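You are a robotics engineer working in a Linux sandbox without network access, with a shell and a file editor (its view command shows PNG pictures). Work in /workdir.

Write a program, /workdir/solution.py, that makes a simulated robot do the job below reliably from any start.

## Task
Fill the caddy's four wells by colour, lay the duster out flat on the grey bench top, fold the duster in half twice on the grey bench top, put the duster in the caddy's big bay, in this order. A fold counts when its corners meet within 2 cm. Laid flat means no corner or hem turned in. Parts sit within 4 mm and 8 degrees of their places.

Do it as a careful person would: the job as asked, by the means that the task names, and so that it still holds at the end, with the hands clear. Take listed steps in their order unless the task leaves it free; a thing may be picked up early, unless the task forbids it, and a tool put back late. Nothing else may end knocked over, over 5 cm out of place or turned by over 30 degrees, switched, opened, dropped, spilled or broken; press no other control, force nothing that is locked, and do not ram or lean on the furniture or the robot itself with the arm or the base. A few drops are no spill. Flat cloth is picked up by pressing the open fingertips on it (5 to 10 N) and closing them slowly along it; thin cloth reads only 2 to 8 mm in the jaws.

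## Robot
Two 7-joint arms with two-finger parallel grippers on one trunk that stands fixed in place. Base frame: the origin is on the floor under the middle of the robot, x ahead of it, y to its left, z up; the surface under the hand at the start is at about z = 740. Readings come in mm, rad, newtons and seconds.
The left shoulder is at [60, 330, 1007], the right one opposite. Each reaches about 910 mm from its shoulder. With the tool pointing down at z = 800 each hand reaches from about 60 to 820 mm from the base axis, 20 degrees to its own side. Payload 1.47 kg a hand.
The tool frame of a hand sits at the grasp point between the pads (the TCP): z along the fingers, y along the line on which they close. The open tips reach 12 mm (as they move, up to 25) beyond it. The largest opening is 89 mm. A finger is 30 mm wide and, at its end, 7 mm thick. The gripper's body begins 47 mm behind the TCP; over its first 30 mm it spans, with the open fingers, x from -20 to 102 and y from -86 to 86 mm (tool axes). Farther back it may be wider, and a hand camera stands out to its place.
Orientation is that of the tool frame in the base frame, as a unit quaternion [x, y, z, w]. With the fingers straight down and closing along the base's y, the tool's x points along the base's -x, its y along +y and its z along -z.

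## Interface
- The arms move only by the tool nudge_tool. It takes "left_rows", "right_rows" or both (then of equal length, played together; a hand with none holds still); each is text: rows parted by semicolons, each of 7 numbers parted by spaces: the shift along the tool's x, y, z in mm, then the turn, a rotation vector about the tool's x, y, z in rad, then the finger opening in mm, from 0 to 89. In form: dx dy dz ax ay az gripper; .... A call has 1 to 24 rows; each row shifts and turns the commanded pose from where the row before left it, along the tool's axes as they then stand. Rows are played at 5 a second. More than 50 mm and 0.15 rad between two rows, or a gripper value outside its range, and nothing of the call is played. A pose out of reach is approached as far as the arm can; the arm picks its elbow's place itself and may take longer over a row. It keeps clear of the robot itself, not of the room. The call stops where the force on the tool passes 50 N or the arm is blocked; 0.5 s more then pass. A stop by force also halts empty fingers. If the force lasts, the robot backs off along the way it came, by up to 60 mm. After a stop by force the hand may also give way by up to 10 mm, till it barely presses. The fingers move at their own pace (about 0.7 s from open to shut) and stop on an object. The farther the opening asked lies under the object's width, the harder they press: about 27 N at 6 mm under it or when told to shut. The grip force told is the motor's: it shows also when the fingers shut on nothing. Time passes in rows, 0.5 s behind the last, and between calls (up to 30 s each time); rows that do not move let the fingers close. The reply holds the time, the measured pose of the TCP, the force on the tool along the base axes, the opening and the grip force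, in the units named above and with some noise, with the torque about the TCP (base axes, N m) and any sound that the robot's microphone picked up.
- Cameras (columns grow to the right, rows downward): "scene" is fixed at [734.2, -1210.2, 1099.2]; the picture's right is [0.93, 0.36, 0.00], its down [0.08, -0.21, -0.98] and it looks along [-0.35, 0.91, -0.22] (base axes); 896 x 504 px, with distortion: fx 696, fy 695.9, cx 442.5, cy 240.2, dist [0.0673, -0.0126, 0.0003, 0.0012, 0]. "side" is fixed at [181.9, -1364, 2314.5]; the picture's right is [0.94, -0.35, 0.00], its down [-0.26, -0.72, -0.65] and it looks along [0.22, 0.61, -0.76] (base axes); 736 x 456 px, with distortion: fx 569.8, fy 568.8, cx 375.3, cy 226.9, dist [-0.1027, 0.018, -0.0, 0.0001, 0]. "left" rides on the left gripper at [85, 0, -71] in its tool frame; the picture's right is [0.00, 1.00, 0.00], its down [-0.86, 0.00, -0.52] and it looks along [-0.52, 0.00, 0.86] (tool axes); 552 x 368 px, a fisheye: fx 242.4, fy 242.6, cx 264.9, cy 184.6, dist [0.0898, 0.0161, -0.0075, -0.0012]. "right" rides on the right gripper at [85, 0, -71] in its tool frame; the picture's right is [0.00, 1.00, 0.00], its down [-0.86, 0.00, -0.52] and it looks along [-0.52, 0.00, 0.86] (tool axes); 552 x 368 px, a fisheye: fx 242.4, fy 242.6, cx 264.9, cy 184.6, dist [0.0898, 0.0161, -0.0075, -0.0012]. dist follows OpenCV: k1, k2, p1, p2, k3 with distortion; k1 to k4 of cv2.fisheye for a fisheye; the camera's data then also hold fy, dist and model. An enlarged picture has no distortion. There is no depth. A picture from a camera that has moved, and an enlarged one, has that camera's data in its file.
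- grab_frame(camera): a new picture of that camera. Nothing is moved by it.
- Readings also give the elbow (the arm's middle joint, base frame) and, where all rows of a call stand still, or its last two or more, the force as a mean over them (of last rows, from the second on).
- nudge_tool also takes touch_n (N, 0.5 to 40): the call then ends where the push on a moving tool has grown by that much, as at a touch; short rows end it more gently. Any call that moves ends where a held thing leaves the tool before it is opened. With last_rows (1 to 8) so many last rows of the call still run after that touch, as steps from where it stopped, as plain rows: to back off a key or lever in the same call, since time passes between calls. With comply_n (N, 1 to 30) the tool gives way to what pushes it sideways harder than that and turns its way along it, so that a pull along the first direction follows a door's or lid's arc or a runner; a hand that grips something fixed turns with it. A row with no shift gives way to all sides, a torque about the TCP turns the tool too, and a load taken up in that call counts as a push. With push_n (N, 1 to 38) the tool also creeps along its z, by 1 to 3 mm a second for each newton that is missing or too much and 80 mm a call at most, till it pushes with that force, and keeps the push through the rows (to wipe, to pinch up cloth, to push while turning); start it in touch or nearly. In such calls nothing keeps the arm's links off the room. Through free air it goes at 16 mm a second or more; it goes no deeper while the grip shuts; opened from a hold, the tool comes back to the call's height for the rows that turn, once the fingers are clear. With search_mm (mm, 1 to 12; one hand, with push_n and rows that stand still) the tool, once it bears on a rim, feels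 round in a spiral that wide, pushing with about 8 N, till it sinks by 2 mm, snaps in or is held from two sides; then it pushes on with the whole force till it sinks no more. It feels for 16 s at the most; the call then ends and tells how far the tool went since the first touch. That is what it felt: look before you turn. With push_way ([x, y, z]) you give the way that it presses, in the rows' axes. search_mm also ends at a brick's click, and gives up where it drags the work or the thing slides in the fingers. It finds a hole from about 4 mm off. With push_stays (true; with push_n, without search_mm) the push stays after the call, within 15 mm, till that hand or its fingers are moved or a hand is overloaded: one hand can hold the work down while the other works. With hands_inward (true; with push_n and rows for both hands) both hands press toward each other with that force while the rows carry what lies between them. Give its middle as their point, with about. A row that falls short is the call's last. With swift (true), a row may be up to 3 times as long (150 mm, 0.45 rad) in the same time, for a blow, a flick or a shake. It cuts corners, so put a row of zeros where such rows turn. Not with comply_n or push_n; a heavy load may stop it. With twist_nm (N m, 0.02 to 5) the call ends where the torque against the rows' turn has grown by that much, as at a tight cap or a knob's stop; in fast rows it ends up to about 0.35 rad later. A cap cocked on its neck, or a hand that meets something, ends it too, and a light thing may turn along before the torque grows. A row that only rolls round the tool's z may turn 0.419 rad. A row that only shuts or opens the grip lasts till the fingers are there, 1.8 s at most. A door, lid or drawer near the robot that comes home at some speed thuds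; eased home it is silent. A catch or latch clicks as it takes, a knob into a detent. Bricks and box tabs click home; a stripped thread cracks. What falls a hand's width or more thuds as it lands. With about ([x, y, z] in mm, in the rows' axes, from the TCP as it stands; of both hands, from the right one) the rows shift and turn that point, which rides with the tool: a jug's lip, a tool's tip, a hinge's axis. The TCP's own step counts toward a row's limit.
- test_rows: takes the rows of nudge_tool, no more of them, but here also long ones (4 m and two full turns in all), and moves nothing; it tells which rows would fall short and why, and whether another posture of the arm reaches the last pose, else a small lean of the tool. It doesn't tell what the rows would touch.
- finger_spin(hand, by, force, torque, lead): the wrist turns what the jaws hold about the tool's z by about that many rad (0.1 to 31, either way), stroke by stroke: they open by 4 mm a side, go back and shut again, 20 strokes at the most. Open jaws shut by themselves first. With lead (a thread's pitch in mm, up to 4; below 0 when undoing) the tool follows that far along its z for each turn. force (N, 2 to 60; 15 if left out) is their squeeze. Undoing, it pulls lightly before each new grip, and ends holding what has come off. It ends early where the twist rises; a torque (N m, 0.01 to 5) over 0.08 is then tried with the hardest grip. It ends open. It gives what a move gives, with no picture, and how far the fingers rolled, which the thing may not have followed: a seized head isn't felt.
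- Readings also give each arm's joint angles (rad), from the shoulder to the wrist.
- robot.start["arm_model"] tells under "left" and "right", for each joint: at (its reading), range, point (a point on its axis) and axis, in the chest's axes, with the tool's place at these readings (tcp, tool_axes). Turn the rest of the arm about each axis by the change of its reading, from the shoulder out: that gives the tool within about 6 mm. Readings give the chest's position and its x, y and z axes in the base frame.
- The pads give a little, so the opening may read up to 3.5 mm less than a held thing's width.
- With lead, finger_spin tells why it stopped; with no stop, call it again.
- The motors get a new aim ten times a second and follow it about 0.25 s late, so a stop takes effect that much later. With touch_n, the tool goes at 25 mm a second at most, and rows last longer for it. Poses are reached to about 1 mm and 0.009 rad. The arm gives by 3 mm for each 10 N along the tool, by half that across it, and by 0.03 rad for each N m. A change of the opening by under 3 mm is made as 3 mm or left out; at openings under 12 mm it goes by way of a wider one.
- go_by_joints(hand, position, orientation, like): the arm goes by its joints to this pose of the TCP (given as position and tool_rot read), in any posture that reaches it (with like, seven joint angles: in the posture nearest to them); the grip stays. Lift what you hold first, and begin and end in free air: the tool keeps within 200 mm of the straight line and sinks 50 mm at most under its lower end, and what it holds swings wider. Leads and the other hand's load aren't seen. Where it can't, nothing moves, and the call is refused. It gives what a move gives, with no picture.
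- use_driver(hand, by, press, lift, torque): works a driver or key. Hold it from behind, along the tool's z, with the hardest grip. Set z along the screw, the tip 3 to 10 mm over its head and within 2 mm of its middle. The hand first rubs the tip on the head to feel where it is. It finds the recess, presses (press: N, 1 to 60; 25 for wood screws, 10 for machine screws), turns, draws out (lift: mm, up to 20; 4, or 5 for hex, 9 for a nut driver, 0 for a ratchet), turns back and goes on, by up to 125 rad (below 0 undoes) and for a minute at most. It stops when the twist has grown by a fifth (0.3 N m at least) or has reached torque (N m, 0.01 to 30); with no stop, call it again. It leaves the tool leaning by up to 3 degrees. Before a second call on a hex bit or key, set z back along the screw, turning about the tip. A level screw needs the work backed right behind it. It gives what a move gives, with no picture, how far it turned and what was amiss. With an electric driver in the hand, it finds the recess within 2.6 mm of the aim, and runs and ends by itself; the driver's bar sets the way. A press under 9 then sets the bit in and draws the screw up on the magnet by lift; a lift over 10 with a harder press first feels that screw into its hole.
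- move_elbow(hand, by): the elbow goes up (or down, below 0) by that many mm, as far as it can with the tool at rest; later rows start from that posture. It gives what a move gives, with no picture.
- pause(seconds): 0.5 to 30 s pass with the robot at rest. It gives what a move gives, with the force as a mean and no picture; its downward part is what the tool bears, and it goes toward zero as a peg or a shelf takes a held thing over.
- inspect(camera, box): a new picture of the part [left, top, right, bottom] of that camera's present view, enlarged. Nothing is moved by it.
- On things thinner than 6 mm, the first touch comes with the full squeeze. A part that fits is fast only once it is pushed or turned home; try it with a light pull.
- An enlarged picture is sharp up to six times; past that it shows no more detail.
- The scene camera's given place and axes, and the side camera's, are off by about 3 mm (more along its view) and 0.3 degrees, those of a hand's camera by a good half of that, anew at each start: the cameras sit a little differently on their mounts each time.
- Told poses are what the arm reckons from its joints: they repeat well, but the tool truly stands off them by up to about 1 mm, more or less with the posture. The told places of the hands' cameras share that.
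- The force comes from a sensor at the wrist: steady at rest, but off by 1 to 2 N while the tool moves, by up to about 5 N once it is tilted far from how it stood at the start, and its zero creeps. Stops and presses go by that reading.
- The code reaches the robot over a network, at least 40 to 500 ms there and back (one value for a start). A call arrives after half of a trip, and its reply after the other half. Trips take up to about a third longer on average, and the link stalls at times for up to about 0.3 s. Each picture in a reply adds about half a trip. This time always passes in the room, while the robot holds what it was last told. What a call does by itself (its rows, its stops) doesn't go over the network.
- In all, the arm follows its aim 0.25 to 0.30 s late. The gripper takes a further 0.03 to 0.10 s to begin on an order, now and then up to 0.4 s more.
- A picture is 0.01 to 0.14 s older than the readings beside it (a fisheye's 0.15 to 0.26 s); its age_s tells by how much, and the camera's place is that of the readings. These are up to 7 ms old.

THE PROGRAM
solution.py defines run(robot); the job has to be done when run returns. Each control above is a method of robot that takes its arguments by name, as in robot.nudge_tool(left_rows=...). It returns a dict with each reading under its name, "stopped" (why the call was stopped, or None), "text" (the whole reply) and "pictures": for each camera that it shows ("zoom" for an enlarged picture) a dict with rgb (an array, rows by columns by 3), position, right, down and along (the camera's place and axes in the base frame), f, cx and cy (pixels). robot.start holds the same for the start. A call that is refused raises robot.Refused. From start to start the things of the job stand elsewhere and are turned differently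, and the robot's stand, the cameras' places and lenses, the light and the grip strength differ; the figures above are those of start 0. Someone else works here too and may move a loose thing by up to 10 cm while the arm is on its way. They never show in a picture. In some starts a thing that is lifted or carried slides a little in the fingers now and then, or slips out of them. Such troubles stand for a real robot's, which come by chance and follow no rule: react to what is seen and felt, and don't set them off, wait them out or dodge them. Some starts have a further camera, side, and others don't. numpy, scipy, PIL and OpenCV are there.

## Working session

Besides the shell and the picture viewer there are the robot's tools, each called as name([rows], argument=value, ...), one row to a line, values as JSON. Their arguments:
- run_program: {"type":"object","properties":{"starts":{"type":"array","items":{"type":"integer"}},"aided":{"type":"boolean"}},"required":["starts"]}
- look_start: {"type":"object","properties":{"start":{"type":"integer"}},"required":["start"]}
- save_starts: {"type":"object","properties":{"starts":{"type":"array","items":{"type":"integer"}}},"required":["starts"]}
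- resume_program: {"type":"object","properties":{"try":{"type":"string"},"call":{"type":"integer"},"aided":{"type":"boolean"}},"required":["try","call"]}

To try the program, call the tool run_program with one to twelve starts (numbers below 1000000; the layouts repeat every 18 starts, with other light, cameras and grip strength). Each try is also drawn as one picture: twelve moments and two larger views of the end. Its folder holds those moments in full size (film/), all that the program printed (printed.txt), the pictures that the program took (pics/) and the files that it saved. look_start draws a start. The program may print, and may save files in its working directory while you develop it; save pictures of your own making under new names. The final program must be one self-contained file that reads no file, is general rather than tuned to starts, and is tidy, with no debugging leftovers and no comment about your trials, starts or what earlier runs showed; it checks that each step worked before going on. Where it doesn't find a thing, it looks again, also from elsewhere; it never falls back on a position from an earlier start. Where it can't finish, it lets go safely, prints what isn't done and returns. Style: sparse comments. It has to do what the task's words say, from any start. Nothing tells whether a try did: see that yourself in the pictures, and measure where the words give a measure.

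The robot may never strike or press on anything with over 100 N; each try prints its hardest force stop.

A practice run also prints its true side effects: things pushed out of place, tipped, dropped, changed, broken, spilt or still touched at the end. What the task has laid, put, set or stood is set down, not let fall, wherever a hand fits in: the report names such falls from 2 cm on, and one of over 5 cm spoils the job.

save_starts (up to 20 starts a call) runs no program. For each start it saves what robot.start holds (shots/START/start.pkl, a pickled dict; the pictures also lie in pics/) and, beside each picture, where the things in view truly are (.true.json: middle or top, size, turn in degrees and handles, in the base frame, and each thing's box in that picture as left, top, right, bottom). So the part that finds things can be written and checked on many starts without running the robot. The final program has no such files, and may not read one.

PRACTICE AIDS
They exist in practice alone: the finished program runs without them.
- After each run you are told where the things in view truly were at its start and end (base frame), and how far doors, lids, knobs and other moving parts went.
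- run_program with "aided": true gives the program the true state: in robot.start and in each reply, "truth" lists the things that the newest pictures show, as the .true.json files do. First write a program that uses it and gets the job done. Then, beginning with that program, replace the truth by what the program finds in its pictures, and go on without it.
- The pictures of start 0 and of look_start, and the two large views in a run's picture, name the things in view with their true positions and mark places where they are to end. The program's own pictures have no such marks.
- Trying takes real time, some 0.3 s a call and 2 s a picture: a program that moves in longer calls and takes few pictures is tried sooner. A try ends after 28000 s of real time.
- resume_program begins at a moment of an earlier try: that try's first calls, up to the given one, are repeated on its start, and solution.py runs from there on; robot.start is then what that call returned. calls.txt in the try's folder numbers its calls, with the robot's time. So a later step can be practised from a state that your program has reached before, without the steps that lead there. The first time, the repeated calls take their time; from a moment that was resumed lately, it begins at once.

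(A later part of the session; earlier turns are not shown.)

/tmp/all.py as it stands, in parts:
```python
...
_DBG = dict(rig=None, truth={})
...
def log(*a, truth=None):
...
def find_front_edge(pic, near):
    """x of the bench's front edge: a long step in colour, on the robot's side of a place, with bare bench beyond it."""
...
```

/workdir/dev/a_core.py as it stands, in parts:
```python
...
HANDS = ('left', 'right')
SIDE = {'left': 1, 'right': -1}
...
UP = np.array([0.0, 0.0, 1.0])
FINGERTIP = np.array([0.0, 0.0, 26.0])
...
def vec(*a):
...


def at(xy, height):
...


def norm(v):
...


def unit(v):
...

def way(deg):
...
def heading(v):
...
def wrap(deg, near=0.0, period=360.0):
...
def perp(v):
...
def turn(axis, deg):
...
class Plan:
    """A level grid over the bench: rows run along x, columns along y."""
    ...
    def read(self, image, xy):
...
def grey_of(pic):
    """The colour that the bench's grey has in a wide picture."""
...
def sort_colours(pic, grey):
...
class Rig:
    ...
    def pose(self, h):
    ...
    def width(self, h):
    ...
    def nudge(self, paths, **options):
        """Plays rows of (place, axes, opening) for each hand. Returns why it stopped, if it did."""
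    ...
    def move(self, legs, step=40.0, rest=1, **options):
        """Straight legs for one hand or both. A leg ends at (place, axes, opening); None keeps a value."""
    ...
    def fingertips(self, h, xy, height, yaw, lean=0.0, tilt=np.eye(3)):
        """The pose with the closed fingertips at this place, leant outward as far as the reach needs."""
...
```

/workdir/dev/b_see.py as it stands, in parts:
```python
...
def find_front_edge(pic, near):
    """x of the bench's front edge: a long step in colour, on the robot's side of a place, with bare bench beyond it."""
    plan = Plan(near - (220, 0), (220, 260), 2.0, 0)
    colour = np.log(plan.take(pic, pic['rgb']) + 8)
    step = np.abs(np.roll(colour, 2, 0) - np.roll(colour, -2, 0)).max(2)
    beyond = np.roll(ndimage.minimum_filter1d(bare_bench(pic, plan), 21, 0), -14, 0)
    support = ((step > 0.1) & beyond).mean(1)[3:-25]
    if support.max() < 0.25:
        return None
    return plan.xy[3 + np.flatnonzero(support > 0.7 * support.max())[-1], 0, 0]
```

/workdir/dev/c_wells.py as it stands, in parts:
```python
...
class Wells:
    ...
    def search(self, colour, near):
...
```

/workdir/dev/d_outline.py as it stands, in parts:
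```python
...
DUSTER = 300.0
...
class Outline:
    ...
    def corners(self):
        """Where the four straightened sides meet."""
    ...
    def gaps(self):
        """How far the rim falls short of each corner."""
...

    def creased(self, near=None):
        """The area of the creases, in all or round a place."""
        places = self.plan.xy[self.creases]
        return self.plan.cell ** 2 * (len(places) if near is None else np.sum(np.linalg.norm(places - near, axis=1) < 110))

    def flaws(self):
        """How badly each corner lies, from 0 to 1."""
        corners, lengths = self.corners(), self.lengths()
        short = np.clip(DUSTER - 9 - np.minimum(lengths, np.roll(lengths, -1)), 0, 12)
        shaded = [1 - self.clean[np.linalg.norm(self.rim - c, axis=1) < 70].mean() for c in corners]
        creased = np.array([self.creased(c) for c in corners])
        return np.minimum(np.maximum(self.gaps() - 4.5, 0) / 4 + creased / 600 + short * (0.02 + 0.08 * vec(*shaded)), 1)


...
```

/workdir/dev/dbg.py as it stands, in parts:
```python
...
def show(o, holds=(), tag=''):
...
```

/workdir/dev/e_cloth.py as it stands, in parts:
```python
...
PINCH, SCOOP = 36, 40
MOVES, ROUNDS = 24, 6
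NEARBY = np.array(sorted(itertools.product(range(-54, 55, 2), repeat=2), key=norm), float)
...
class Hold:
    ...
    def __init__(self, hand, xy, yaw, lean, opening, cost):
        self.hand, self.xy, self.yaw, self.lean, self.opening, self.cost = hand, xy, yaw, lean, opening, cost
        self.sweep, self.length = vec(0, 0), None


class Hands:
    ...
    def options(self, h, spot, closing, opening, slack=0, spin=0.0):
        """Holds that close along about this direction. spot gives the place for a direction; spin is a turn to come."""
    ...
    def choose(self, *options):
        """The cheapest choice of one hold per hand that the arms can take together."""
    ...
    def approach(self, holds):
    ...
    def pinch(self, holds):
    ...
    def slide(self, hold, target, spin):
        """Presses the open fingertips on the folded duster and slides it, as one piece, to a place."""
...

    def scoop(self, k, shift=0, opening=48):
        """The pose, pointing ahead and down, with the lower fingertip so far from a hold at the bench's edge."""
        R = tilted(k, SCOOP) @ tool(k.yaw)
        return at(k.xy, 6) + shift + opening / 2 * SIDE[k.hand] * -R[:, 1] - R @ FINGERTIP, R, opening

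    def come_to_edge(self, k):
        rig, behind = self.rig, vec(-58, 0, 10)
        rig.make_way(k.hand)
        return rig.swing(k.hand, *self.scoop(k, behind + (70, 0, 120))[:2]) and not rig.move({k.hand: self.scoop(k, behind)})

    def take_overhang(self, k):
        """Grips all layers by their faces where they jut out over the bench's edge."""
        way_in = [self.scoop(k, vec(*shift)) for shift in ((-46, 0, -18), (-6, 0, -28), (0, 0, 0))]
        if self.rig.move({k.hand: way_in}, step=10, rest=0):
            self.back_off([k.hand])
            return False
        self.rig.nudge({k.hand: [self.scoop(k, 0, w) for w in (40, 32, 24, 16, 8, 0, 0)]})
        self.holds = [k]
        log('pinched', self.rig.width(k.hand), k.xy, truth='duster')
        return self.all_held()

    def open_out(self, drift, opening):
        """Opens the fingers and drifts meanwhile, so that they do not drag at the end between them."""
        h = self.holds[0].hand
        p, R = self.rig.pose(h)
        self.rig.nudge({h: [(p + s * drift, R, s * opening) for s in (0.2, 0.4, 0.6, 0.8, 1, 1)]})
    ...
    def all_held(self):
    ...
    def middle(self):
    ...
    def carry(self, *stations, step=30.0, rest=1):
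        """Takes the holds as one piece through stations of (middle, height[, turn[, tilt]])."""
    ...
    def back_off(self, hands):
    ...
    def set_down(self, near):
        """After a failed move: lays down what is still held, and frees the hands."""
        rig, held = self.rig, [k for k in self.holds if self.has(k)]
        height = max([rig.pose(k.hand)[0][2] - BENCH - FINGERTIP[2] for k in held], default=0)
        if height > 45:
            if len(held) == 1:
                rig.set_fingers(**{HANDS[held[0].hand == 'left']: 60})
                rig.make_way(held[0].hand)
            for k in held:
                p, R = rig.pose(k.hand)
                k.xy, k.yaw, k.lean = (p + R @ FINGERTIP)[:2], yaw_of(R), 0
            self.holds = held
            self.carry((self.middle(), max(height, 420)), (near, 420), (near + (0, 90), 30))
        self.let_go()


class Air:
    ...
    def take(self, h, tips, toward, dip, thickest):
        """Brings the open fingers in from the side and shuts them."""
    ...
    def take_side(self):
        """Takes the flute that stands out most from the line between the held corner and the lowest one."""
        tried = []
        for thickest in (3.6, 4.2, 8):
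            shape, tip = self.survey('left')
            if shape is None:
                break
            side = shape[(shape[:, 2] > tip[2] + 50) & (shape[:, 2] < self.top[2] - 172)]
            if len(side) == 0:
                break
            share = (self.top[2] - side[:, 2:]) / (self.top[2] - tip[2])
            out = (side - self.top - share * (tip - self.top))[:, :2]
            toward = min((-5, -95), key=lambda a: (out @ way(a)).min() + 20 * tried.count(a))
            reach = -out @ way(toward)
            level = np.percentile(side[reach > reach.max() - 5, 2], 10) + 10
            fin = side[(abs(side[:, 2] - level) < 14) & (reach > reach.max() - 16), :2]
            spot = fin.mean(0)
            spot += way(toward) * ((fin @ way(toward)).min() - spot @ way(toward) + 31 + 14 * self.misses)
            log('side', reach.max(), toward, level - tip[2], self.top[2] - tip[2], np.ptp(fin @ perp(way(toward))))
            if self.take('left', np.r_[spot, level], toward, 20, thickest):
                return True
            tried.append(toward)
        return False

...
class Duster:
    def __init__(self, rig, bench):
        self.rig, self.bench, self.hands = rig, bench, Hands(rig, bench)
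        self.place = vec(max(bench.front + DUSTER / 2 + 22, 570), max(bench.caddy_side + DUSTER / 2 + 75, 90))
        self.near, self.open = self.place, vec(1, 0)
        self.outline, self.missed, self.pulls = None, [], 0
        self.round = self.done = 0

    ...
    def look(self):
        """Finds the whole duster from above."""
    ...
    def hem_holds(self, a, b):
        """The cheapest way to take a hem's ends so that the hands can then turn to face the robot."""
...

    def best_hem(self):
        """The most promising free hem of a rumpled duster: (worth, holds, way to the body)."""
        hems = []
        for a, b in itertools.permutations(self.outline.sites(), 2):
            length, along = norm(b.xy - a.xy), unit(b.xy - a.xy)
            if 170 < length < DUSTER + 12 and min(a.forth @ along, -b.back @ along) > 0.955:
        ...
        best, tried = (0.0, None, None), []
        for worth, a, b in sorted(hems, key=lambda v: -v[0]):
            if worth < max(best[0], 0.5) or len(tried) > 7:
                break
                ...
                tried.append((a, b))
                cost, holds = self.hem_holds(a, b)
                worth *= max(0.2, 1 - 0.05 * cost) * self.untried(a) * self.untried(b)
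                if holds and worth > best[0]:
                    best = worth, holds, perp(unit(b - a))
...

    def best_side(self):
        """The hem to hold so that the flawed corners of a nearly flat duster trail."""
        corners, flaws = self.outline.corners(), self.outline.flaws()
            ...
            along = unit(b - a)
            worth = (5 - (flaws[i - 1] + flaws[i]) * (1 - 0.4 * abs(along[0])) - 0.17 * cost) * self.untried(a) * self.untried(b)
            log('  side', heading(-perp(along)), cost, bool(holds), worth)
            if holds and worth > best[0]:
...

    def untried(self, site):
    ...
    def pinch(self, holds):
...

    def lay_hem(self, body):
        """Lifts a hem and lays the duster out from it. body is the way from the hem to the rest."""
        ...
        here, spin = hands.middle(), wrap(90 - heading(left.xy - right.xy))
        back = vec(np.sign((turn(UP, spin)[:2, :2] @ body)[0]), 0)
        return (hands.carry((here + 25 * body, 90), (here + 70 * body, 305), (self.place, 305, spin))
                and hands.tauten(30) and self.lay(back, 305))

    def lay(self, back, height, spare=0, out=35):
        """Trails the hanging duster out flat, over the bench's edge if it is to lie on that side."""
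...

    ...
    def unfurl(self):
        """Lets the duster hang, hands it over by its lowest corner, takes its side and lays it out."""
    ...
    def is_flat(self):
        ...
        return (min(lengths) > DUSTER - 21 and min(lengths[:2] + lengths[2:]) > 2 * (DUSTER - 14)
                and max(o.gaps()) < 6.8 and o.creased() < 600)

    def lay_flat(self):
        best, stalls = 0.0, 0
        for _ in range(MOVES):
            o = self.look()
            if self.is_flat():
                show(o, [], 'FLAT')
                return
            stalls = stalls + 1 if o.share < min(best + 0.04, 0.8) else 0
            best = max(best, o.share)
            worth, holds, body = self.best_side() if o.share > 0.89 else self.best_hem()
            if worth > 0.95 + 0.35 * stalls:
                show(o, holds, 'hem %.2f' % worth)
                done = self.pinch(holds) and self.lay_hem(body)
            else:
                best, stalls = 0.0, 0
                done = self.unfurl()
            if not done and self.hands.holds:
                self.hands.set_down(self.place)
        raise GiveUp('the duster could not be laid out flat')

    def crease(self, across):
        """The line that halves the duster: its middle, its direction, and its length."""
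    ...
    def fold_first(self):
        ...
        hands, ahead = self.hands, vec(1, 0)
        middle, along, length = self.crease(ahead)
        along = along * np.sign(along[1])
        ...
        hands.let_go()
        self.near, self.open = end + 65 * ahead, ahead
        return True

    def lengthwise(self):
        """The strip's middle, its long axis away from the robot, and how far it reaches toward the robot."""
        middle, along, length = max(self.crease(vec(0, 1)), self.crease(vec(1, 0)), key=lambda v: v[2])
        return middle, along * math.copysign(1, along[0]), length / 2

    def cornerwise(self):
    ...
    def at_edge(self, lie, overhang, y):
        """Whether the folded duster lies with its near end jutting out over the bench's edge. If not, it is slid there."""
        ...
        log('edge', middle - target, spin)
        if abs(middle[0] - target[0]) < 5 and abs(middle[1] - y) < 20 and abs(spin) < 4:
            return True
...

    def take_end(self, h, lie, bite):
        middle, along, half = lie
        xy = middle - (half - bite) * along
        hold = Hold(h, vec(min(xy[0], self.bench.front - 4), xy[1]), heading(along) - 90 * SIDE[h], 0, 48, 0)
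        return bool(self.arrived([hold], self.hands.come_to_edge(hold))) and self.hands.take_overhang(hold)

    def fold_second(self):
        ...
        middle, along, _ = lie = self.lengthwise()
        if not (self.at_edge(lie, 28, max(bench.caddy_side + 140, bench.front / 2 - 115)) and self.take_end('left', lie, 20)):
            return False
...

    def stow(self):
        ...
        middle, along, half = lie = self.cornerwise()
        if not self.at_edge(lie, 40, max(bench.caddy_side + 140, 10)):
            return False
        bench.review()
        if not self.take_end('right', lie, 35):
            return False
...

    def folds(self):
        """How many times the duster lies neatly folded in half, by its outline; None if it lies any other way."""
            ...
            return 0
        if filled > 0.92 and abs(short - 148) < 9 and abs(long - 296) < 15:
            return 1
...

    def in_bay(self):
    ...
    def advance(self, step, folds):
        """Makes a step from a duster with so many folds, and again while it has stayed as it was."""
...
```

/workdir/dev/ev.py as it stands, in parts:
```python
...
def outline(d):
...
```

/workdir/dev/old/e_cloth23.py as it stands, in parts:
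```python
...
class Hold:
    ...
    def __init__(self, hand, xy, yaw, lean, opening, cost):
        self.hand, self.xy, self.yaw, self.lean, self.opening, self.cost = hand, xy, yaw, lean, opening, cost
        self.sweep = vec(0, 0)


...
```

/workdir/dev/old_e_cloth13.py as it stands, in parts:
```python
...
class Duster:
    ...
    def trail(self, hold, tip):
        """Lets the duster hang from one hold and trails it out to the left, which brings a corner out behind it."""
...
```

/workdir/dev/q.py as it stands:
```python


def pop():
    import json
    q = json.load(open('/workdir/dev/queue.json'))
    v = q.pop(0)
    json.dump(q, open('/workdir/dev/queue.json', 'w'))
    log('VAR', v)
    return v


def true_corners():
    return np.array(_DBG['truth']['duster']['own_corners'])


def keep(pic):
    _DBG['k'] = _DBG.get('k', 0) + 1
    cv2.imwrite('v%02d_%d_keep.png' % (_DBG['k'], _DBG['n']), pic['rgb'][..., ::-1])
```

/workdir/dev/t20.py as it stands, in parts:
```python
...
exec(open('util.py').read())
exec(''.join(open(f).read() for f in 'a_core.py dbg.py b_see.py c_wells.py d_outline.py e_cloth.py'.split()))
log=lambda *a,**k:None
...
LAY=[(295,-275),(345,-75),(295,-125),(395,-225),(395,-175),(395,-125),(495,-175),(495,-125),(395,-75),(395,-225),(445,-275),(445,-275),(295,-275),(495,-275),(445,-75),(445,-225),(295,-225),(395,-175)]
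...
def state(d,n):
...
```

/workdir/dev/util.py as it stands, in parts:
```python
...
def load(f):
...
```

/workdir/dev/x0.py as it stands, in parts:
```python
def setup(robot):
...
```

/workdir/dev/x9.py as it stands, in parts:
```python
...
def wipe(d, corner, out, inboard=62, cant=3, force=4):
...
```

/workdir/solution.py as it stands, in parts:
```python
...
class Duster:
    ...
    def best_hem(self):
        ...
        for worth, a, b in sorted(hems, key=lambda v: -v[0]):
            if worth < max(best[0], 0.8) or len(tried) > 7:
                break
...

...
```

View /workdir/v/a.png

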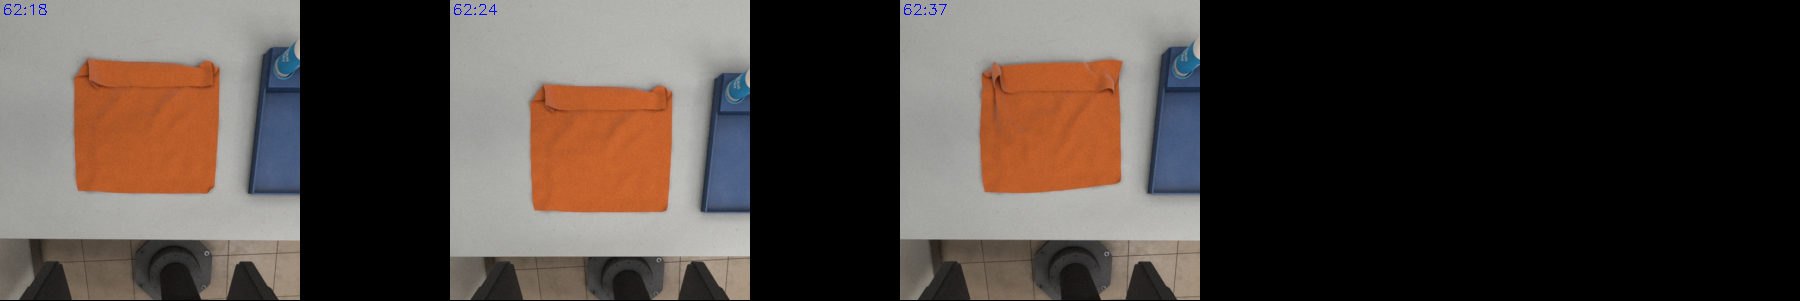

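```bash
cd /workdir/dev; cat > t22.py <<'EOF'
__name__='x'
exec(open('t20.py').read())
for s,n in ((51,271),(54,215),(55,437),(58,179),(59,196),(61,232),(56,205),(53,313)):
    d='/workdir/runs/055_start%d'%s
    D,t=state(d,n); pic=_DBG['pic']; F,y=LAY[s%18]
    recs=[json.loads(l) for l in open(d+'/pics.txt')]
    bt=[t for r in recs for t in r['truth'] or [] if t['name']=='grey bench top'][0]
    pl=Plan(vec(F,D.outline.middle[1]+130),(20,20),2.0,0)
    prof=pl.take(pic,pic['rgb']).mean((1,2))
    est=[]
    for r in recs[:6]:
        p=load(d+'/'+r['file'])
        if 'zoom' not in r['file']:
            sort_colours(p,grey_of(p)); est.append(find_front_edge(p,D.bench.bay+(0,200)))
    print(s,F,bt['top'][0],bt.get('size'),np.round(prof).astype(int),[None if e is None else round(e-F) for e in est])
EOF
python3 t22.py
```

```text
51 445 785.0 [1180.0, 680.0] [ 62  63  64  65  62  97 161 159 159 158 159 158 159 159 159 160 160 159 160 159 160] [-7, -7, -7]
54 295 635.0 [1180.0, 680.0] [ 76  74  72  70  69 117 149 149 150 150 149 149 150 150 150 151 151 151 152 152 152] [-5, -7, -5, -3]
55 345 685.0 [1180.0, 680.0] [ 59  59  61  60 151 176 175 175 175 175 176 176 176 177 177 177 177 177 177 178 178] [-7, -7, -7]
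58 395 735.0 [1180.0, 680.0] [ 60  61  62  61  61  68 183 191 191 190 191 191 191 190 189 190 190 190 190 190 189] [-7, -7, -7]
59 395 735.0 [1180.0, 680.0] [ 62  62  61  62  60 162 180 180 179 179 179 179 179 179 179 179 179 179 179 179 178] [-3, -3, -3]
61 495 835.0 [1180.0, 680.0] [104  91  79 103 104 104 132 211 211 212 212 213 213 214 214 214 214 214 214 214 214] [-3, -3, -3]
56 295 635.0 [1180.0, 680.0] [106 103 100  96  92 125 194 188 189 189 189 189 189 189 190 190 190 191 191 191 191] [-1, -3, -3]
53 395 735.0 [1180.0, 680.0] [ 55  55  55  56  53 104 162 161 161 161 160 160 161 159 159 160 160 160 159 159 159] [-7, -7, -7]
```

```bash
cd /workdir; cat > dev/pl.py <<'EOF'
import sys,glob,re,numpy as np
out=[]
for d in sorted(sum([glob.glob('/workdir/runs/%s_start*'%a) for a in sys.argv[1:]],[])):
    T=[];w=None;H=None
    L=open(d+'/log.txt').read().split('\n')
    for i,l in enumerate(L):
        if '] >> ' in l: T=[];H=None
        m=re.search(r'touch (\w+) \[(.*?)\] (\S+) (\S+)',l)
        if m: T.append((m[1],np.array(m[2].split(),float),float(m[3]),float(m[4])))
        if '] pinched (' in l: w=re.search(r'\((.*?)\)',l)[1]
        if 'hang2' in l and len(T)==2: H=np.array([[float(v) for v in c.split(',')] for c in l.split('TRUE ')[1].split()[:4]])
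        if 'flat?' in l and H is not None:
            C=np.array([[float(v) for v in c.split(',')] for c in l.split('TRUE ')[1].split()[:4]])
            a,b=np.argsort(-H[:,2])[:2]; 
            if (b-a)%4==3: a,b=b,a
            if (b-a)%4!=1: continue
            ln=[np.linalg.norm(C[(a+k)%4,:2]-C[(a+k+1)%4,:2]) for k in range(4)]
            h=T[0][1]-T[1][1]; hd=np.degrees(np.arctan2(h[1],h[0]))
            off=[abs((t[2]+90-hd+90)%180-90) for t in T]
            meas=re.findall(r'\[([^\]]*)\]',l)[1]
            out.append((round(sum(off)/30),'%s:%s off %2d %2d lean %2d %2d w %s held %d opp %d sides %d %d %s meas %s %s'%(d[-2:],l.split()[0][1:],*off,T[0][3],T[1][3],w,ln[0],ln[2],ln[1],ln[3],'far ' if C[a,0]>C[(a+2)%4,0] else 'near',meas,'F'*('>> FLAT' in L[i+1]))))
            H=None
for k,s in sorted(out):
    if not s.startswith('62') or '62:1' in s: print(s)
EOF
python3 dev/pl.py 035 055
```

```text
40:289 off  0  0 lean  0  0 w 3.20 2.80 held 291 opp 292 sides 289 286 near meas 292. 289. 291. 294. F
41:314 off  0  0 lean  0  0 w 2.70 2.70 held 294 opp 287 sides 294 285 far  meas 290. 290. 291. 288. F
42:149 off  0  0 lean  0  0 w 4.10 2.40 held 288 opp 294 sides 293 290 near meas 287. 290. 282. 292. 
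42:163 off  1 13 lean  0 30 w 3.20 5.60 held 280 opp 295 sides 293 293 far  meas 290. 287. 285. 294. F
42:297 off  0  0 lean 15  0 w 2.70 4.10 held 271 opp 290 sides 293 274 far  meas 289. 296. 292. 289. 
43:185 off  1 13 lean  0 30 w 2.80 1.60 held 288 opp 292 sides 291 282 far  meas 291. 290. 286. 297. F
43:324 off  0  0 lean 15  0 w 2.80 3.20 held 289 opp 288 sides 295 291 far  meas 292. 295. 292. 289. F
44:194 off  0  0 lean  0  0 w 3.20 2.30 held 294 opp 290 sides 294 292 near meas 289. 288. 289. 292. F
44:274 off  0  0 lean 12  0 w 5.20 2.30 held 288 opp 291 sides 293 287 far  meas 288. 289. 291. 289. F
46:201 off  0  0 lean  0  0 w 2.80 2.80 held 291 opp 291 sides 293 297 far  meas 289. 292. 291. 289. F
47:236 off  0  0 lean  0 27 w 2.40 2.90 held 289 opp 289 sides 296 283 far  meas 285. 289. 291. 294. F
47:367 off  0  0 lean  0  0 w 2.90 4.80 held 287 opp 288 sides 287 271 near meas 282. 290. 292. 292. 
47:382 off  0  0 lean  0 27 w 1.60 2.40 held 285 opp 281 sides 287 292 far  meas 286. 288. 289. 295. 
48:199 off  1  1 lean  0  0 w 2.70 2.70 held 289 opp 289 sides 277 295 near meas 287. 290. 293. 293. 
48:213 off  0  0 lean  0  0 w 2.70 2.70 held 279 opp 288 sides 297 289 far  meas 280. 283. 296. 295. 
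48:242 off  0  0 lean  6  0 w 2.70 2.70 held 293 opp 291 sides 288 293 far  meas 292. 292. 290. 290. F
49:212 off  0  0 lean  0  0 w 4.80 4.00 held 291 opp 292 sides 295 288 near meas 284. 295. 297. 291. F
49:291 off  0  0 lean  3  0 w 2.40 4.00 held 291 opp 298 sides 294 287 far  meas 285. 292. 297. 291. F
50:237 off  2  2 lean  0  0 w 3.70 2.30 held 291 opp 289 sides 287 293 far  meas 286. 294. 292. 287. F
51:236 off  1  1 lean  0  0 w 2.90 1.90 held 281 opp 289 sides 295 280 near meas 281. 294. 291. 287. 
51:250 off  0  0 lean  0 18 w 2.90 2.40 held 289 opp 297 sides 291 290 far  meas 293. 293. 293. 292. F
53:220 off  2  2 lean  0  0 w 2.30 2.70 held 284 opp 289 sides 292 260 far  meas 282. 285. 295. 294. 
53:250 off  0  0 lean  0 18 w 3.00 4.20 held 275 opp 291 sides 290 278 far  meas 293. 292. 292. 295. 
53:277 off  0  0 lean  0 18 w 2.70 2.30 held 276 opp 291 sides 289 280 far  meas 297. 292. 287. 293. 
54:162 off  0  0 lean  0  0 w 2.20 3.00 held 290 opp 296 sides 295 277 far  meas 290. 293. 294. 289. 
54:319 off 13  1 lean 33  0 w 1.90 2.20 held 286 opp 280 sides 275 283 far  meas 290. 284. 288. 296. 
54:333 off  0  0 lean  0 12 w 2.20 2.20 held 286 opp 279 sides 293 276 far  meas 292. 291. 291. 292. 
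54:347 off  0  0 lean  3  0 w 3.00 3.00 held 289 opp 279 sides 294 281 far  meas 293. 289. 292. 292. 
54:361 off  0  0 lean  6  0 w 2.20 3.00 held 287 opp 278 sides 294 280 far  meas 288. 292. 290. 293. 
54:392 off  0  0 lean  6  0 w 3.00 3.30 held 290 opp 281 sides 280 284 far  meas 288. 291. 289. 294. 
54:407 off  0  0 lean  6  0 w 1.90 3.00 held 290 opp 281 sides 280 291 far  meas 290. 293. 291. 293. 
54:421 off  1  1 lean  6  0 w 2.20 3.00 held 286 opp 281 sides 279 287 far  meas 288. 290. 288. 296. 
55:347 off  1  1 lean  0  0 w 3.20 2.90 held 290 opp 279 sides 280 291 near meas 287. 289. 291. 293. 
55:361 off  2  2 lean  6  0 w 3.20 2.90 held 283 opp 290 sides 296 278 far  meas 295. 294. 289. 290. 
55:374 off  0  0 lean  0  0 w 2.90 3.20 held 293 opp 281 sides 278 294 near meas 291. 291. 288. 292. 
55:388 off  3  3 lean  6  0 w 2.40 2.90 held 279 opp 294 sides 294 283 far  meas 290. 292. 293. 291. 
55:401 off  0  0 lean  0  0 w 3.20 2.90 held 291 opp 281 sides 282 292 near meas 291. 291. 290. 290. 
55:415 off  2  2 lean  6  0 w 2.90 4.00 held 288 opp 294 sides 290 290 far  meas 289. 292. 293. 291. F
56:184 off  0  0 lean  3  0 w 3.60 2.90 held 294 opp 290 sides 292 291 far  meas 294. 296. 292. 287. F
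57:405 off  0  0 lean  0  0 w 2.80 2.80 held 277 opp 268 sides 273 276 near meas 283. 284. 292. 292. 
57:419 off 12  2 lean 30  0 w 4.00 2.80 held 278 opp 290 sides 263 293 far  meas 274. 292. 292. 288. 
58:158 off  0  0 lean  6  0 w 2.40 2.80 held 288 opp 294 sides 295 294 far  meas 290. 292. 288. 289. F
58:326 off  1  1 lean  3  0 w 2.80 2.80 held 272 opp 290 sides 290 290 far  meas 280. 289. 292. 288. 
58:369 off  0  0 lean  9  0 w 3.20 6.00 held 291 opp 289 sides 295 286 far  meas 290. 289. 285. 291. 
58:382 off  0  0 lean  3  0 w 2.80 2.80 held 293 opp 290 sides 294 293 far  meas 291. 291. 291. 291. F
59:160 off  1 13 lean  0  9 w 2.70 3.10 held 292 opp 243 sides 266 293 near meas 289. 287. 292. 295. 
61:165 off  0  0 lean  0  9 w 2.40 2.90 held 290 opp 278 sides 277 293 near meas 289. 291. 285. 293. 
61:179 off  1 13 lean  0 36 w 3.10 5.20 held 293 opp 292 sides 288 287 far  meas 291. 296. 287. 289. F
62:145 off  0  0 lean  9  0 w 2.60 5.10 held 269 opp 293 sides 289 280 far  meas 290. 293. 286. 288. 
62:158 off  1  1 lean  0  0 w 2.60 3.50 held 293 opp 274 sides 279 291 near meas 290. 290. 289. 291. 
62:171 off  4  4 lean  6  0 w 2.60 2.60 held 278 opp 294 sides 294 280 far  meas 291. 292. 288. 292. 
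62:184 off  0  0 lean  0  0 w 2.60 2.60 held 293 opp 278 sides 276 291 near meas 290. 290. 287. 291. 
62:197 off  3  3 lean  6  0 w 2.60 2.60 held 276 opp 294 sides 294 279 far  meas 288. 289. 291. 293. 
48:228 off 27  2 lean 36  0 w 3.20 2.70 held 291 opp 290 sides 290 282 far  meas 285. 290. 291. 292. 
51:396 off 26  3 lean 33  0 w 2.40 2.90 held 289 opp 291 sides 291 290 far  meas 287. 293. 292. 293. F
53:235 off 27  2 lean 36  0 w 2.70 2.30 held 276 opp 290 sides 277 278 far  meas 286. 289. 291. 294. 
53:264 off 26  3 lean 36  0 w 2.30 2.70 held 275 opp 288 sides 276 284 far  meas 288. 290. 290. 296. 
53:292 off 27  2 lean 36  0 w 4.20 2.70 held 274 opp 288 sides 278 285 far  meas 286. 289. 289. 296. F
54:178 off 26  3 lean 36  0 w 2.20 3.00 held 287 opp 288 sides 296 290 far  meas 286. 289. 289. 295. 
54:194 off 27  2 lean 33  0 w 2.20 3.00 held 292 opp 294 sides 293 278 far  meas 284. 288. 296. 295. F
54:377 off 27  2 lean 33  0 w 1.90 3.00 held 291 opp 281 sides 281 274 far  meas 279. 292. 292. 294. 
57:204 off 28  1 lean 27  0 w 2.40 2.80 held 272 opp 283 sides 286 272 far  meas 284. 292. 288. 289. 
59:175 off 27  2 lean 33  0 w 2.30 2.70 held 290 opp 295 sides 296 284 far  meas 283. 291. 293. 295. F
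55:334 off 39  5 lean 36  0 w 2.40 3.50 held 274 opp 291 sides 285 281 far  meas 281. 285. 288. 291. 
58:262 off 40  4 lean 33  0 w 2.40 2.80 held 287 opp 290 sides 279 294 far  meas 275. 285. 293. 292. 
```

```bash
cd /workdir/dev; cat > t23.py <<'EOF'
__name__='x'
exec(open('t20.py').read())
rows=[]
for d in sorted(glob.glob('/workdir/runs/0[35]5_start*')):
    k=0
    for l in open(d+'/log.txt'):
        if 'flat?' in l and 'TRUE' in l:
            n=int(l.split()[0][1:]); k+=1
            if d.endswith('62') and k>3: continue
            D,t=state(d,n); o=D.outline; C=np.array(t['own_corners']); cs=o.corners(); g=o.gaps(); pic=_DBG['pic']
            off=np.median([C[np.linalg.norm(C[:,:2]-c,axis=1).argmin(),:2]-c for c in cs],0)
            for i,c in enumerate(cs):
                j=np.linalg.norm(C[:,:2]-c,axis=1).argmin()
                tip=min(o.tips,key=lambda t:norm(t.xy-c))
                e=C[j,:2]-off-c; inward=e@unit(cs[i-2]-c)
                pl=Plan(tip.xy,30,0.6,1); im=np.dstack([pl.take(pic,pic['rgb'][...,k]) for k in (2,1,0)]).astype(np.uint8)[::-1,::-1].copy()
                rows.append(dict(id=d[-2:]+':%d'%n+'ABCD'[j],inward=inward,z=C[j,2]-741,gap=g[i],blunt=tip.blunt,ang=tip.angle,rough=tip.rough,im=im,shape=pic['rgb'].shape))
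pickle.dump(rows,open('/workdir/dev/ears.pkl','wb'))
EOF
python3 t23.py; python3 - <<'EOF'
import pickle,numpy as np,cv2
R=pickle.load(open('/workdir/dev/ears.pkl','rb')); print(len(R),R[0]['shape'])
im=np.full((520,1500,3),255,np.uint8)
for k,f in enumerate(('gap','blunt','rough')):
    for v in range(0,20,2): cv2.line(im,(k*500+20+v*24,0),(k*500+20+v*24,500),(220,220,220)); cv2.putText(im,str(v),(k*500+15+v*24,515),0,0.4,(0,0,0))
    for v in (0,10,20): cv2.line(im,(k*500,400-v*14),(k*500+490,400-v*14),(200,200,200))
    cv2.putText(im,f,(k*500+30,20),0,0.6,(0,0,0))
    for r in R: cv2.circle(im,(int(k*500+20+min(r[f]*(1+(k==2)*2),19)*24),int(400-r['inward']*14)),3,(0,0,255) if r['z']>7 else (200,0,0),-1)
sel=sorted([r for r in R if r['gap']<9.5 and (r['inward']>8 or r['z']>8)],key=lambda r:r['gap'])[:45]
ims=[]
for r in sel:
    a=r['im'][:100,:100].copy(); cv2.putText(a,r['id'],(1,10),0,0.38,(255,0,0)); cv2.putText(a,'i%d z%d g%d b%d'%(r['inward'],r['z'],r['gap'],r['blunt']),(0,96),0,0.36,(0,0,0)); ims.append(a)
while len(ims)%15: ims.append(ims[0]*0)
cv2.imwrite('/workdir/v/a.png',np.vstack([im]+[np.hstack(ims[k:k+15]) for k in range(0,len(ims),15)]))
EOF
```

```text
256 (552, 552, 3)
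```

View /workdir/v/a.png

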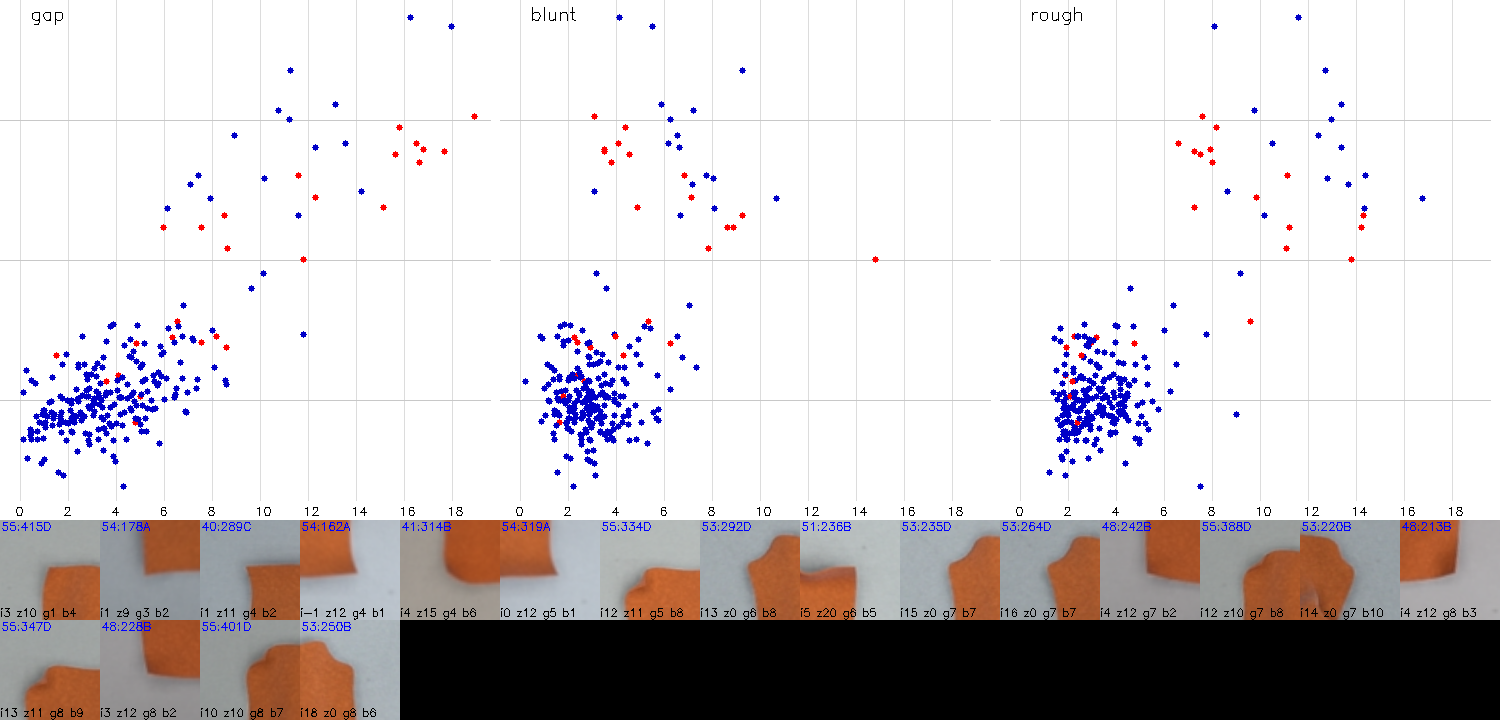

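```bash
cd /workdir/dev; mkdir -p old/v055; cp a_core.py b_see.py c_wells.py d_outline.py e_cloth.py f_main.py old/v055/; python3 - <<'EOF'
def sub(f,*pairs):
    s=open(f).read()
    for a,b in pairs:
        assert s.count(a)==1,(f,a,s.count(a))
        s=s.replace(a,b)
    open(f,'w').write(s)
sub('b_see.py',("return plan.xy[3 + np.flatnonzero(support > 0.7 * support.max())[-1], 0, 0]","return plan.xy[1 + np.flatnonzero(support > 0.7 * support.max())[-1], 0, 0]"))
sub('d_outline.py',('''    def creased(self, near=None):''','''    def ears(self):
        """Which corners are turned in."""
        gaps, rough = self.gaps(), vec(*[min(self.tips, key=lambda t: norm(t.xy - c)).rough for c in self.corners()])
        return (gaps > 9) | (gaps > 5) & (rough > 3.1)

    def creased(self, near=None):'''),
("np.maximum(self.gaps() - 4.5, 0) / 4 + creased","self.ears() + creased"))
sub('e_cloth.py',
("MOVES, ROUNDS = 24, 6","MOVES, ROUNDS = 45, 6"),
("self.sweep, self.length = vec(0, 0), None","self.sweep = vec(0, 0)"),
('''    def scoop(self, k, shift=0, opening=48):''','''    def wipe(self, corner, out):
        """Pins the duster with one finger, while the other one opens out over a corner, just above the bench."""
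        rig = self.rig
        for k in self.choose([k for h in HANDS for k in self.options(h, lambda _: corner - 26 * out, out, 89)]):
            k.xy, k.opening = k.xy - 36 * out + np.clip(k.lean, -13, 13) * way(k.yaw), 14
            if self.approach([k]):
                cant = turn(np.r_[-perp(out), 0], 2.5)
                rig.move({k.hand: [rig.fingertips(k.hand, k.xy, z, k.yaw, k.lean, cant) for z in (14, -12)]}, step=4, touch_n=3, rest=0)
                p, R = rig.pose(k.hand)
                log('wipe', k.hand, k.xy, k.yaw, k.lean)
                rig.nudge({k.hand: [(p + np.r_[out, 0] * (w - 14) / 2, R, w) for w in np.r_[14, 14, 14:87:4, 86]]}, push_n=4)
            self.back_off([k.hand])

    def scoop(self, k, shift=0, opening=70):'''),
("return at(k.xy, 6) + shift + opening / 2 * SIDE[k.hand] * -R[:, 1] - R @ FINGERTIP, R, opening",
 "tips = R @ FINGERTIP * (1 - 0.54 * (opening / 89) ** 2)\n        return at(k.xy, 6) + shift - SIDE[k.hand] * opening / 2 * R[:, 1] - tips, R, opening"),
("vec(-58, 0, 10)","vec(-62, 0, 10)"),
('''    def take_overhang(self, k):''','''    def take_overhang(self, k, thickest):'''),
('''((-46, 0, -18), (-6, 0, -28), (0, 0, 0))]
        if self.rig.move({k.hand: way_in}, step=10, rest=0):''','''((-48, 0, -18), (-14, 0, -34), (0, 0, 0))]
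        if self.rig.move({k.hand: way_in}, step=5, touch_n=10, rest=0):'''),
("for w in (40, 32, 24, 16, 8, 0, 0)]})","for w in (*range(60, -1, -10), 0)]})"),
('''k.xy, truth='duster')
        return self.all_held()

    def open_out''','''k.xy, truth='duster')
        if self.all_held() and self.rig.width(k.hand) < thickest:
            return True
        self.open_out(vec(-12, 0, 0), 50)
        return False

    def open_out'''),
('''        """After a failed move: lays down what is still held, and frees the hands."""''','''        """After a failed move: trails down what is still held, and frees the hands."""'''),
('''            self.holds = held
            self.carry((self.middle(), max(height, 420)), (near, 420), (near + (0, 90), 30))''','''            self.holds, trail = held, vec(0, SIDE[held[0].hand]) if len(held) == 1 else vec(-0.8, 0)
            self.carry((self.middle(), max(height, 420)), (near - 70 * trail, 420), (near - 20 * trail, 100), (near + 140 * trail, 15))'''),
("for thickest in (3.6, 4.2, 8):","for thickest in (3.05, 3.7, 8):"),
('''                cost, holds = self.hem_holds(a, b)
                worth *= max(0.2, 1 - 0.05 * cost) * self.untried(a) * self.untried(b)
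                if holds and worth > best[0]:''','''                cost, holds = self.hem_holds(a, b)
                worth *= max(0.2, 1 - 0.05 * cost) * self.untried(a) * self.untried(b) * (1 if holds else 0.7 * may_turn)
                if worth > best[0]:'''),
('''    def best_hem(self):
        """The most promising free hem of a rumpled duster: (worth, holds, way to the body)."""''','''    def best_hem(self, may_turn):
        """The most promising free hem of a rumpled duster: (worth, holds if it can be taken, way to the body)."""'''),
("max(best[0], 0.5)","max(best[0], 0.8)"),
('''    def best_side(self):
        """The hem to hold so that the flawed corners of a nearly flat duster trail."""''','''    def best_side(self, flip):
        """The hem to hold so that the flawed corners of a nearly flat duster trail; to flip it, the near one."""'''),
('''            worth = (5 - (flaws[i - 1] + flaws[i]) * (1 - 0.4 * abs(along[0])) - 0.17 * cost) * self.untried(a) * self.untried(b)
''','''            flawed = 2 * along[1] if flip else (flaws[i - 1] + flaws[i]) * (1 - 0.4 * abs(along[0])) + 0.17 * cost
            worth = (5 - flawed) * self.untried(a) * self.untried(b)
'''),
('''    def lay_hem(self, body):''','''    def turn_round(self, body):
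        """Slides the duster round till a hem that the hands could not take runs across."""
        hands, spin = self.hands, wrap(-heading(body), 0, 180)
        holds = hands.choose(hands.options('left', lambda _: self.outline.middle, way(90 - spin / 2), 89, 30, spin))
        if holds and hands.approach(holds):
            hands.slide(holds[0], self.place, spin)
            self.near = self.place

    def lay_hem(self, body, flip):'''),
('''        back = vec(np.sign((turn(UP, spin)[:2, :2] @ body)[0]), 0)''','''        back = vec(np.sign((turn(UP, spin)[:2, :2] @ body)[0]) * (-1 if flip else 1), 0)'''),
("self.lay(back, 305))","self.lay(back, 305, out=32 + 50 * flip))"),
("def lay(self, back, height, spare=0, out=35):","def lay(self, back, height, spare=0, out=32):"),
('''                and max(o.gaps()) < 6.8 and o.creased() < 600)''','''                and not o.ears().any() and o.creased() < 600)'''),
('''        best, stalls = 0.0, 0
        for _ in range(MOVES):
            o = self.look()
            if self.is_flat():
                show(o, [], 'FLAT')
                return
            stalls = stalls + 1 if o.share < min(best + 0.04, 0.8) else 0
            best = max(best, o.share)
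            worth, holds, body = self.best_side() if o.share > 0.89 else self.best_hem()
            if worth > 0.95 + 0.35 * stalls:
                show(o, holds, 'hem %.2f' % worth)
                done = self.pinch(holds) and self.lay_hem(body)
            else:
                best, stalls = 0.0, 0
                done = self.unfurl()
            if not done and self.hands.holds:
                self.hands.set_down(self.place)
''','''        """Dog-ears are wiped out from above; one that stays is underneath, and the duster is flipped for it."""
        best, stalls, last = 0.0, 0, None
        for _ in range(MOVES):
            o = self.look()
            if self.is_flat():
                show(o, [], 'FLAT')
                return
            ears = o.corners()[o.ears() & (o.gaps() < 21)] if o.share > 0.91 else []
            if len(ears) and last != 'wipe':
                show(o, [], 'wipe')
                for corner in ears:
                    self.hands.wipe(corner, unit(corner - o.middle))
                last = 'wipe'
                continue
            if last not in ('turn', 'flip'):
                stalls = stalls + 1 if o.share < min(best + 0.04, 0.8) else 0
            best = o.share if last == 'flip' else max(best, o.share)
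            flip = len(ears) > 0
            worth, holds, body = self.best_side(flip) if o.share > 0.89 else self.best_hem(last != 'turn')
            if worth < 0.8 + 0.35 * stalls:
                best, stalls, last, done = 0.0, 0, 'unfurl', self.unfurl()
            elif holds:
                show(o, holds, 'flip' if flip else 'hem %.2f' % worth)
                last, done = 'flip' if flip else 'hem', self.pinch(holds) and self.lay_hem(body, flip)
            else:
                show(o, [], 'turn')
                last, done = 'turn', self.turn_round(body)
            if not done and self.hands.holds:
                self.hands.set_down(self.place)
'''),
('''        self.near, self.open = end + 65 * ahead, ahead
''','''        self.near, self.open, self.length = end + 65 * ahead, ahead, length
'''),
("self.near, self.open = self.place, vec(1, 0)","self.near, self.open, self.length = self.place, vec(1, 0), DUSTER"),
('''        return middle, along * math.copysign(1, along[0]), length / 2
''','''        along = along * math.copysign(1, along[0])
        if middle[0] - length / 2 * along[0] > self.bench.front + 3:
            self.length = length
        return middle + (length - self.length) / 2 * along, along, self.length / 2
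'''),
('''        """The strip's middle, its long axis away from the robot, and how far it reaches toward the robot."""''','''        """The strip's middle, its long axis away from the robot, and half its length. An end that juts out droops."""'''),
("if abs(middle[0] - target[0]) < 5 and","if abs(middle[0] - target[0]) < 6 and"),
('''    def take_end(self, h, lie, bite):''','''    def take_end(self, h, lie, bite, thickest):'''),
("self.bench.front - 4), xy[1]), heading(along) - 90 * SIDE[h], 0, 48, 0)","self.bench.front - 4), xy[1]), heading(along) - 90 * SIDE[h], 0, 70, 0)"),
("self.hands.take_overhang(hold)","self.hands.take_overhang(hold, thickest)"),
("self.at_edge(lie, 28, max(bench.caddy_side + 140, bench.front / 2 - 115)) and self.take_end('left', lie, 20))","self.at_edge(lie, 24, max(bench.caddy_side + 140, bench.front / 2 - 115)) and self.take_end('left', lie, 18, 5.5))"),
("self.at_edge(lie, 40,","self.at_edge(lie, 37,"),
("self.take_end('right', lie, 35)","self.take_end('right', lie, 33, 8)"),
("if filled > 0.92 and abs(short - 148) < 9 and abs(long - 296) < 15:","if filled > 0.92 and abs(short - 148) < 9 and 275 < long < 311:"),
)
sub('e_cloth.py',("self.near, self.open, self.length = end + 65 * ahead, ahead, length","self.near, self.open = end + 65 * ahead, ahead"),("middle, along, length = self.crease(ahead)","middle, along, length = self.crease(ahead)"))
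EOF
grep -n "def slide" -A14 e_cloth.py | head -5; cat > x8.py <<'EOF'


def true_corners():
    return np.array(_DBG['truth']['duster']['own_corners'])


def run(robot):
    rig, d = setup(robot)
    d.bench.review = lambda: []
    d.bench.front -= 9
    v = pop()
    d.look()
    if v.get('turn'):
        d.is_flat()
        d.turn_round(way(v['turn']))
        show(d.look(), [], 'turned')
        d.is_flat()
        return
    n = d.folds()
    if n == 0:
        n = d.advance(d.fold_first, 0) and d.folds()
    if n == 1:
        n = d.advance(d.fold_second, 1) and d.folds()
    if n == 2:
        d.advance(d.stow, 2)
        d.folds()
        d.in_bay()
EOF
echo '[{"turn":100},{}]' > queue.json; ./mk.sh a_core.py dbg.py b_see.py c_wells.py d_outline.py e_cloth.py x0.py q.py x8.py; python3 lint.py
```

```text
95:    def slide(self, hold, target, spin):
96-        """Presses the open fingertips on the folded duster and slides it, as one piece, to a place."""
97-        rig, h = self.rig, hold.hand
98-        self.touch([hold])
99-        p, R = rig.pose(h)
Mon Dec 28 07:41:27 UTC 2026
never used Wells
never used locate_front
never used fill
never used put_away
```

resume_program(try="055_start62", call=145, aided=true)

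```text
start 62: the program ran to its end; ended at 331 s after 12 calls; force stops 0; side effects: none; picture: runs/058_start62/film.png
truly, at the start (base frame, mm): screen spray middle [492.0, -357.0, 800.0], turned 153.0 degrees; swab tube middle [437.0, 70.0, 789.0], turned -46.0 degrees; dust brush middle [427.0, -100.0, 790.0], turned -77.0 degrees; polish jar middle [513.0, 111.0, 768.0], turned -4.0 degrees; duster middle [623.0, 407.0, 763.0], its own corners [[648.0, 505.0, 745.0], [681.0, 422.0, 743.0], [524.0, 328.0, 741.0], [613.0, 468.0, 742.0]], 23% lying open; grey bench top top [735.0, 170.0, 740.0], turned -90.0 degrees; caddy's big bay top [588.0, -175.0, 744.0], turned -90.0 degrees; cleaning caddy middle [620.0, -175.0, 755.0], turned -90.0 degrees
truly, at the end (base frame, mm): screen spray middle [718.0, -102.0, 804.0], turned 156.0 degrees; swab tube middle [718.0, -152.0, 793.0], turned -93.0 degrees; dust brush middle [718.0, -192.0, 794.0], turned -108.0 degrees; polish jar middle [718.0, -242.0, 772.0], turned -48.0 degrees; duster middle [574.0, 151.0, 745.0], its own corners [[647.0, -40.0, 741.0], [736.0, 187.0, 741.0], [511.0, 339.0, 743.0], [397.0, 116.0, 741.0]], 82% lying open; grey bench top top [735.0, 170.0, 740.0], turned -90.0 degrees; caddy's big bay top [589.0, -175.0, 744.0], turned -90.0 degrees; new port board middle [518.0, -685.0, 757.0], turned -90.0 degrees; scrap tray middle [575.0, -548.0, 752.0], turned 0.0 degrees; spares board middle [575.0, -685.0, 748.0], turned -90.0 degrees; fresh battery middle [601.0, -685.0, 757.0], turned -90.0 degrees
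```

resume_program(try="033_start18", call=73, aided=true)

```text
start 18: the program ran to its end; ended at 283 s after 50 calls; force stops 0; side effects: none; picture: runs/059_start18/film.png
truly, at the start (base frame, mm): screen spray middle [337.0, -456.0, 800.0], turned 122.0 degrees; swab tube middle [368.0, -121.0, 789.0], turned -180.0 degrees; dust brush middle [317.0, -123.0, 790.0], turned -99.0 degrees; polish jar middle [344.0, -540.0, 768.0], turned 64.0 degrees; duster middle [518.0, 184.0, 758.0], its own corners [[518.0, 269.0, 756.0], [561.0, 202.0, 741.0], [414.0, 86.0, 741.0], [501.0, 249.0, 751.0]], 25% lying open; grey bench top top [635.0, -30.0, 740.0], turned -90.0 degrees; caddy's big bay top [488.0, -375.0, 744.0], turned -90.0 degrees; cleaning caddy middle [520.0, -375.0, 755.0], turned -90.0 degrees
truly, at the end (base frame, mm): screen spray middle [337.0, -456.0, 800.0], turned 122.0 degrees; swab tube middle [368.0, -121.0, 789.0], turned -180.0 degrees; dust brush middle [317.0, -123.0, 790.0], turned -99.0 degrees; polish jar middle [344.0, -540.0, 768.0], turned 64.0 degrees; duster middle [483.0, -387.0, 748.0], its own corners [[419.0, -457.0, 745.0], [417.0, -457.0, 751.0], [406.0, -457.0, 745.0], [420.0, -458.0, 748.0]], 27% lying open; grey bench top top [635.0, -30.0, 740.0], turned -90.0 degrees; caddy's big bay top [488.0, -375.0, 744.0], turned -90.0 degrees; cleaning caddy middle [520.0, -375.0, 755.0], turned -90.0 degrees
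```

```bash
cd /workdir; python3 dev/last.py 2 'flat|size|edge|pinch|!|down|bay' 260 7
```

```text
== 058_start62
[3] flat? 0.93 [290. 293. 286. 288.] [13.  6.  5.  1.] 96.8 (1.00 0.39 0.10 0.07) | TRUE 446,-19,741 725,11,741 729,280,746 440,274,741 0.98
== 059_start18
[4] size 148.5 298.5 1.00 (7 8 287 293 294 300) | TRUE 582,-24,741 579,270,741 583,276,743 583,-17,744 0.53
[4] edge [99.6 85.9] 89.7
[11] size 149.0 299.1 0.99 (7 8 286 292 293 299) | TRUE 567,112,741 274,118,739 268,121,741 560,114,745 0.51
[11] edge [4.1 2.5] 1.37
[16] pinched 2.90 [282.   49.6] | TRUE 563,112,741 268,114,746 263,118,752 556,114,745 0.51
[21] size 150.3 152.2 0.98 (5 5 6 11 13 15) | TRUE 562,112,741 562,110,747 573,113,741 558,112,744 0.27
[21] edge [143.1   0.1] 137.1
[30] size 150.6 155.3 0.98 (5 6 8 11 14 16) | TRUE 260,40,737 260,40,745 251,47,737 262,37,742 0.27
[30] edge [-1.3  3.8] 0.93
[36] pinched 4.30 [280.7  49.1] | TRUE 267,42,764 264,42,772 258,49,775 266,38,766 0.26
[39]    ! move_elbow right hand out of reach, approached as far as the arm can: row 1
[43] down | TRUE 430,-445,780 427,-446,788 418,-446,791 432,-448,782 0.26
[47] size 150.4 155.1 0.97 (3 4 6 13 13 14) | TRUE 419,-457,745 417,-457,751 406,-457,745 420,-458,748 0.27
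[47] in bay 10.5 [ -5.7 -11.6]
```

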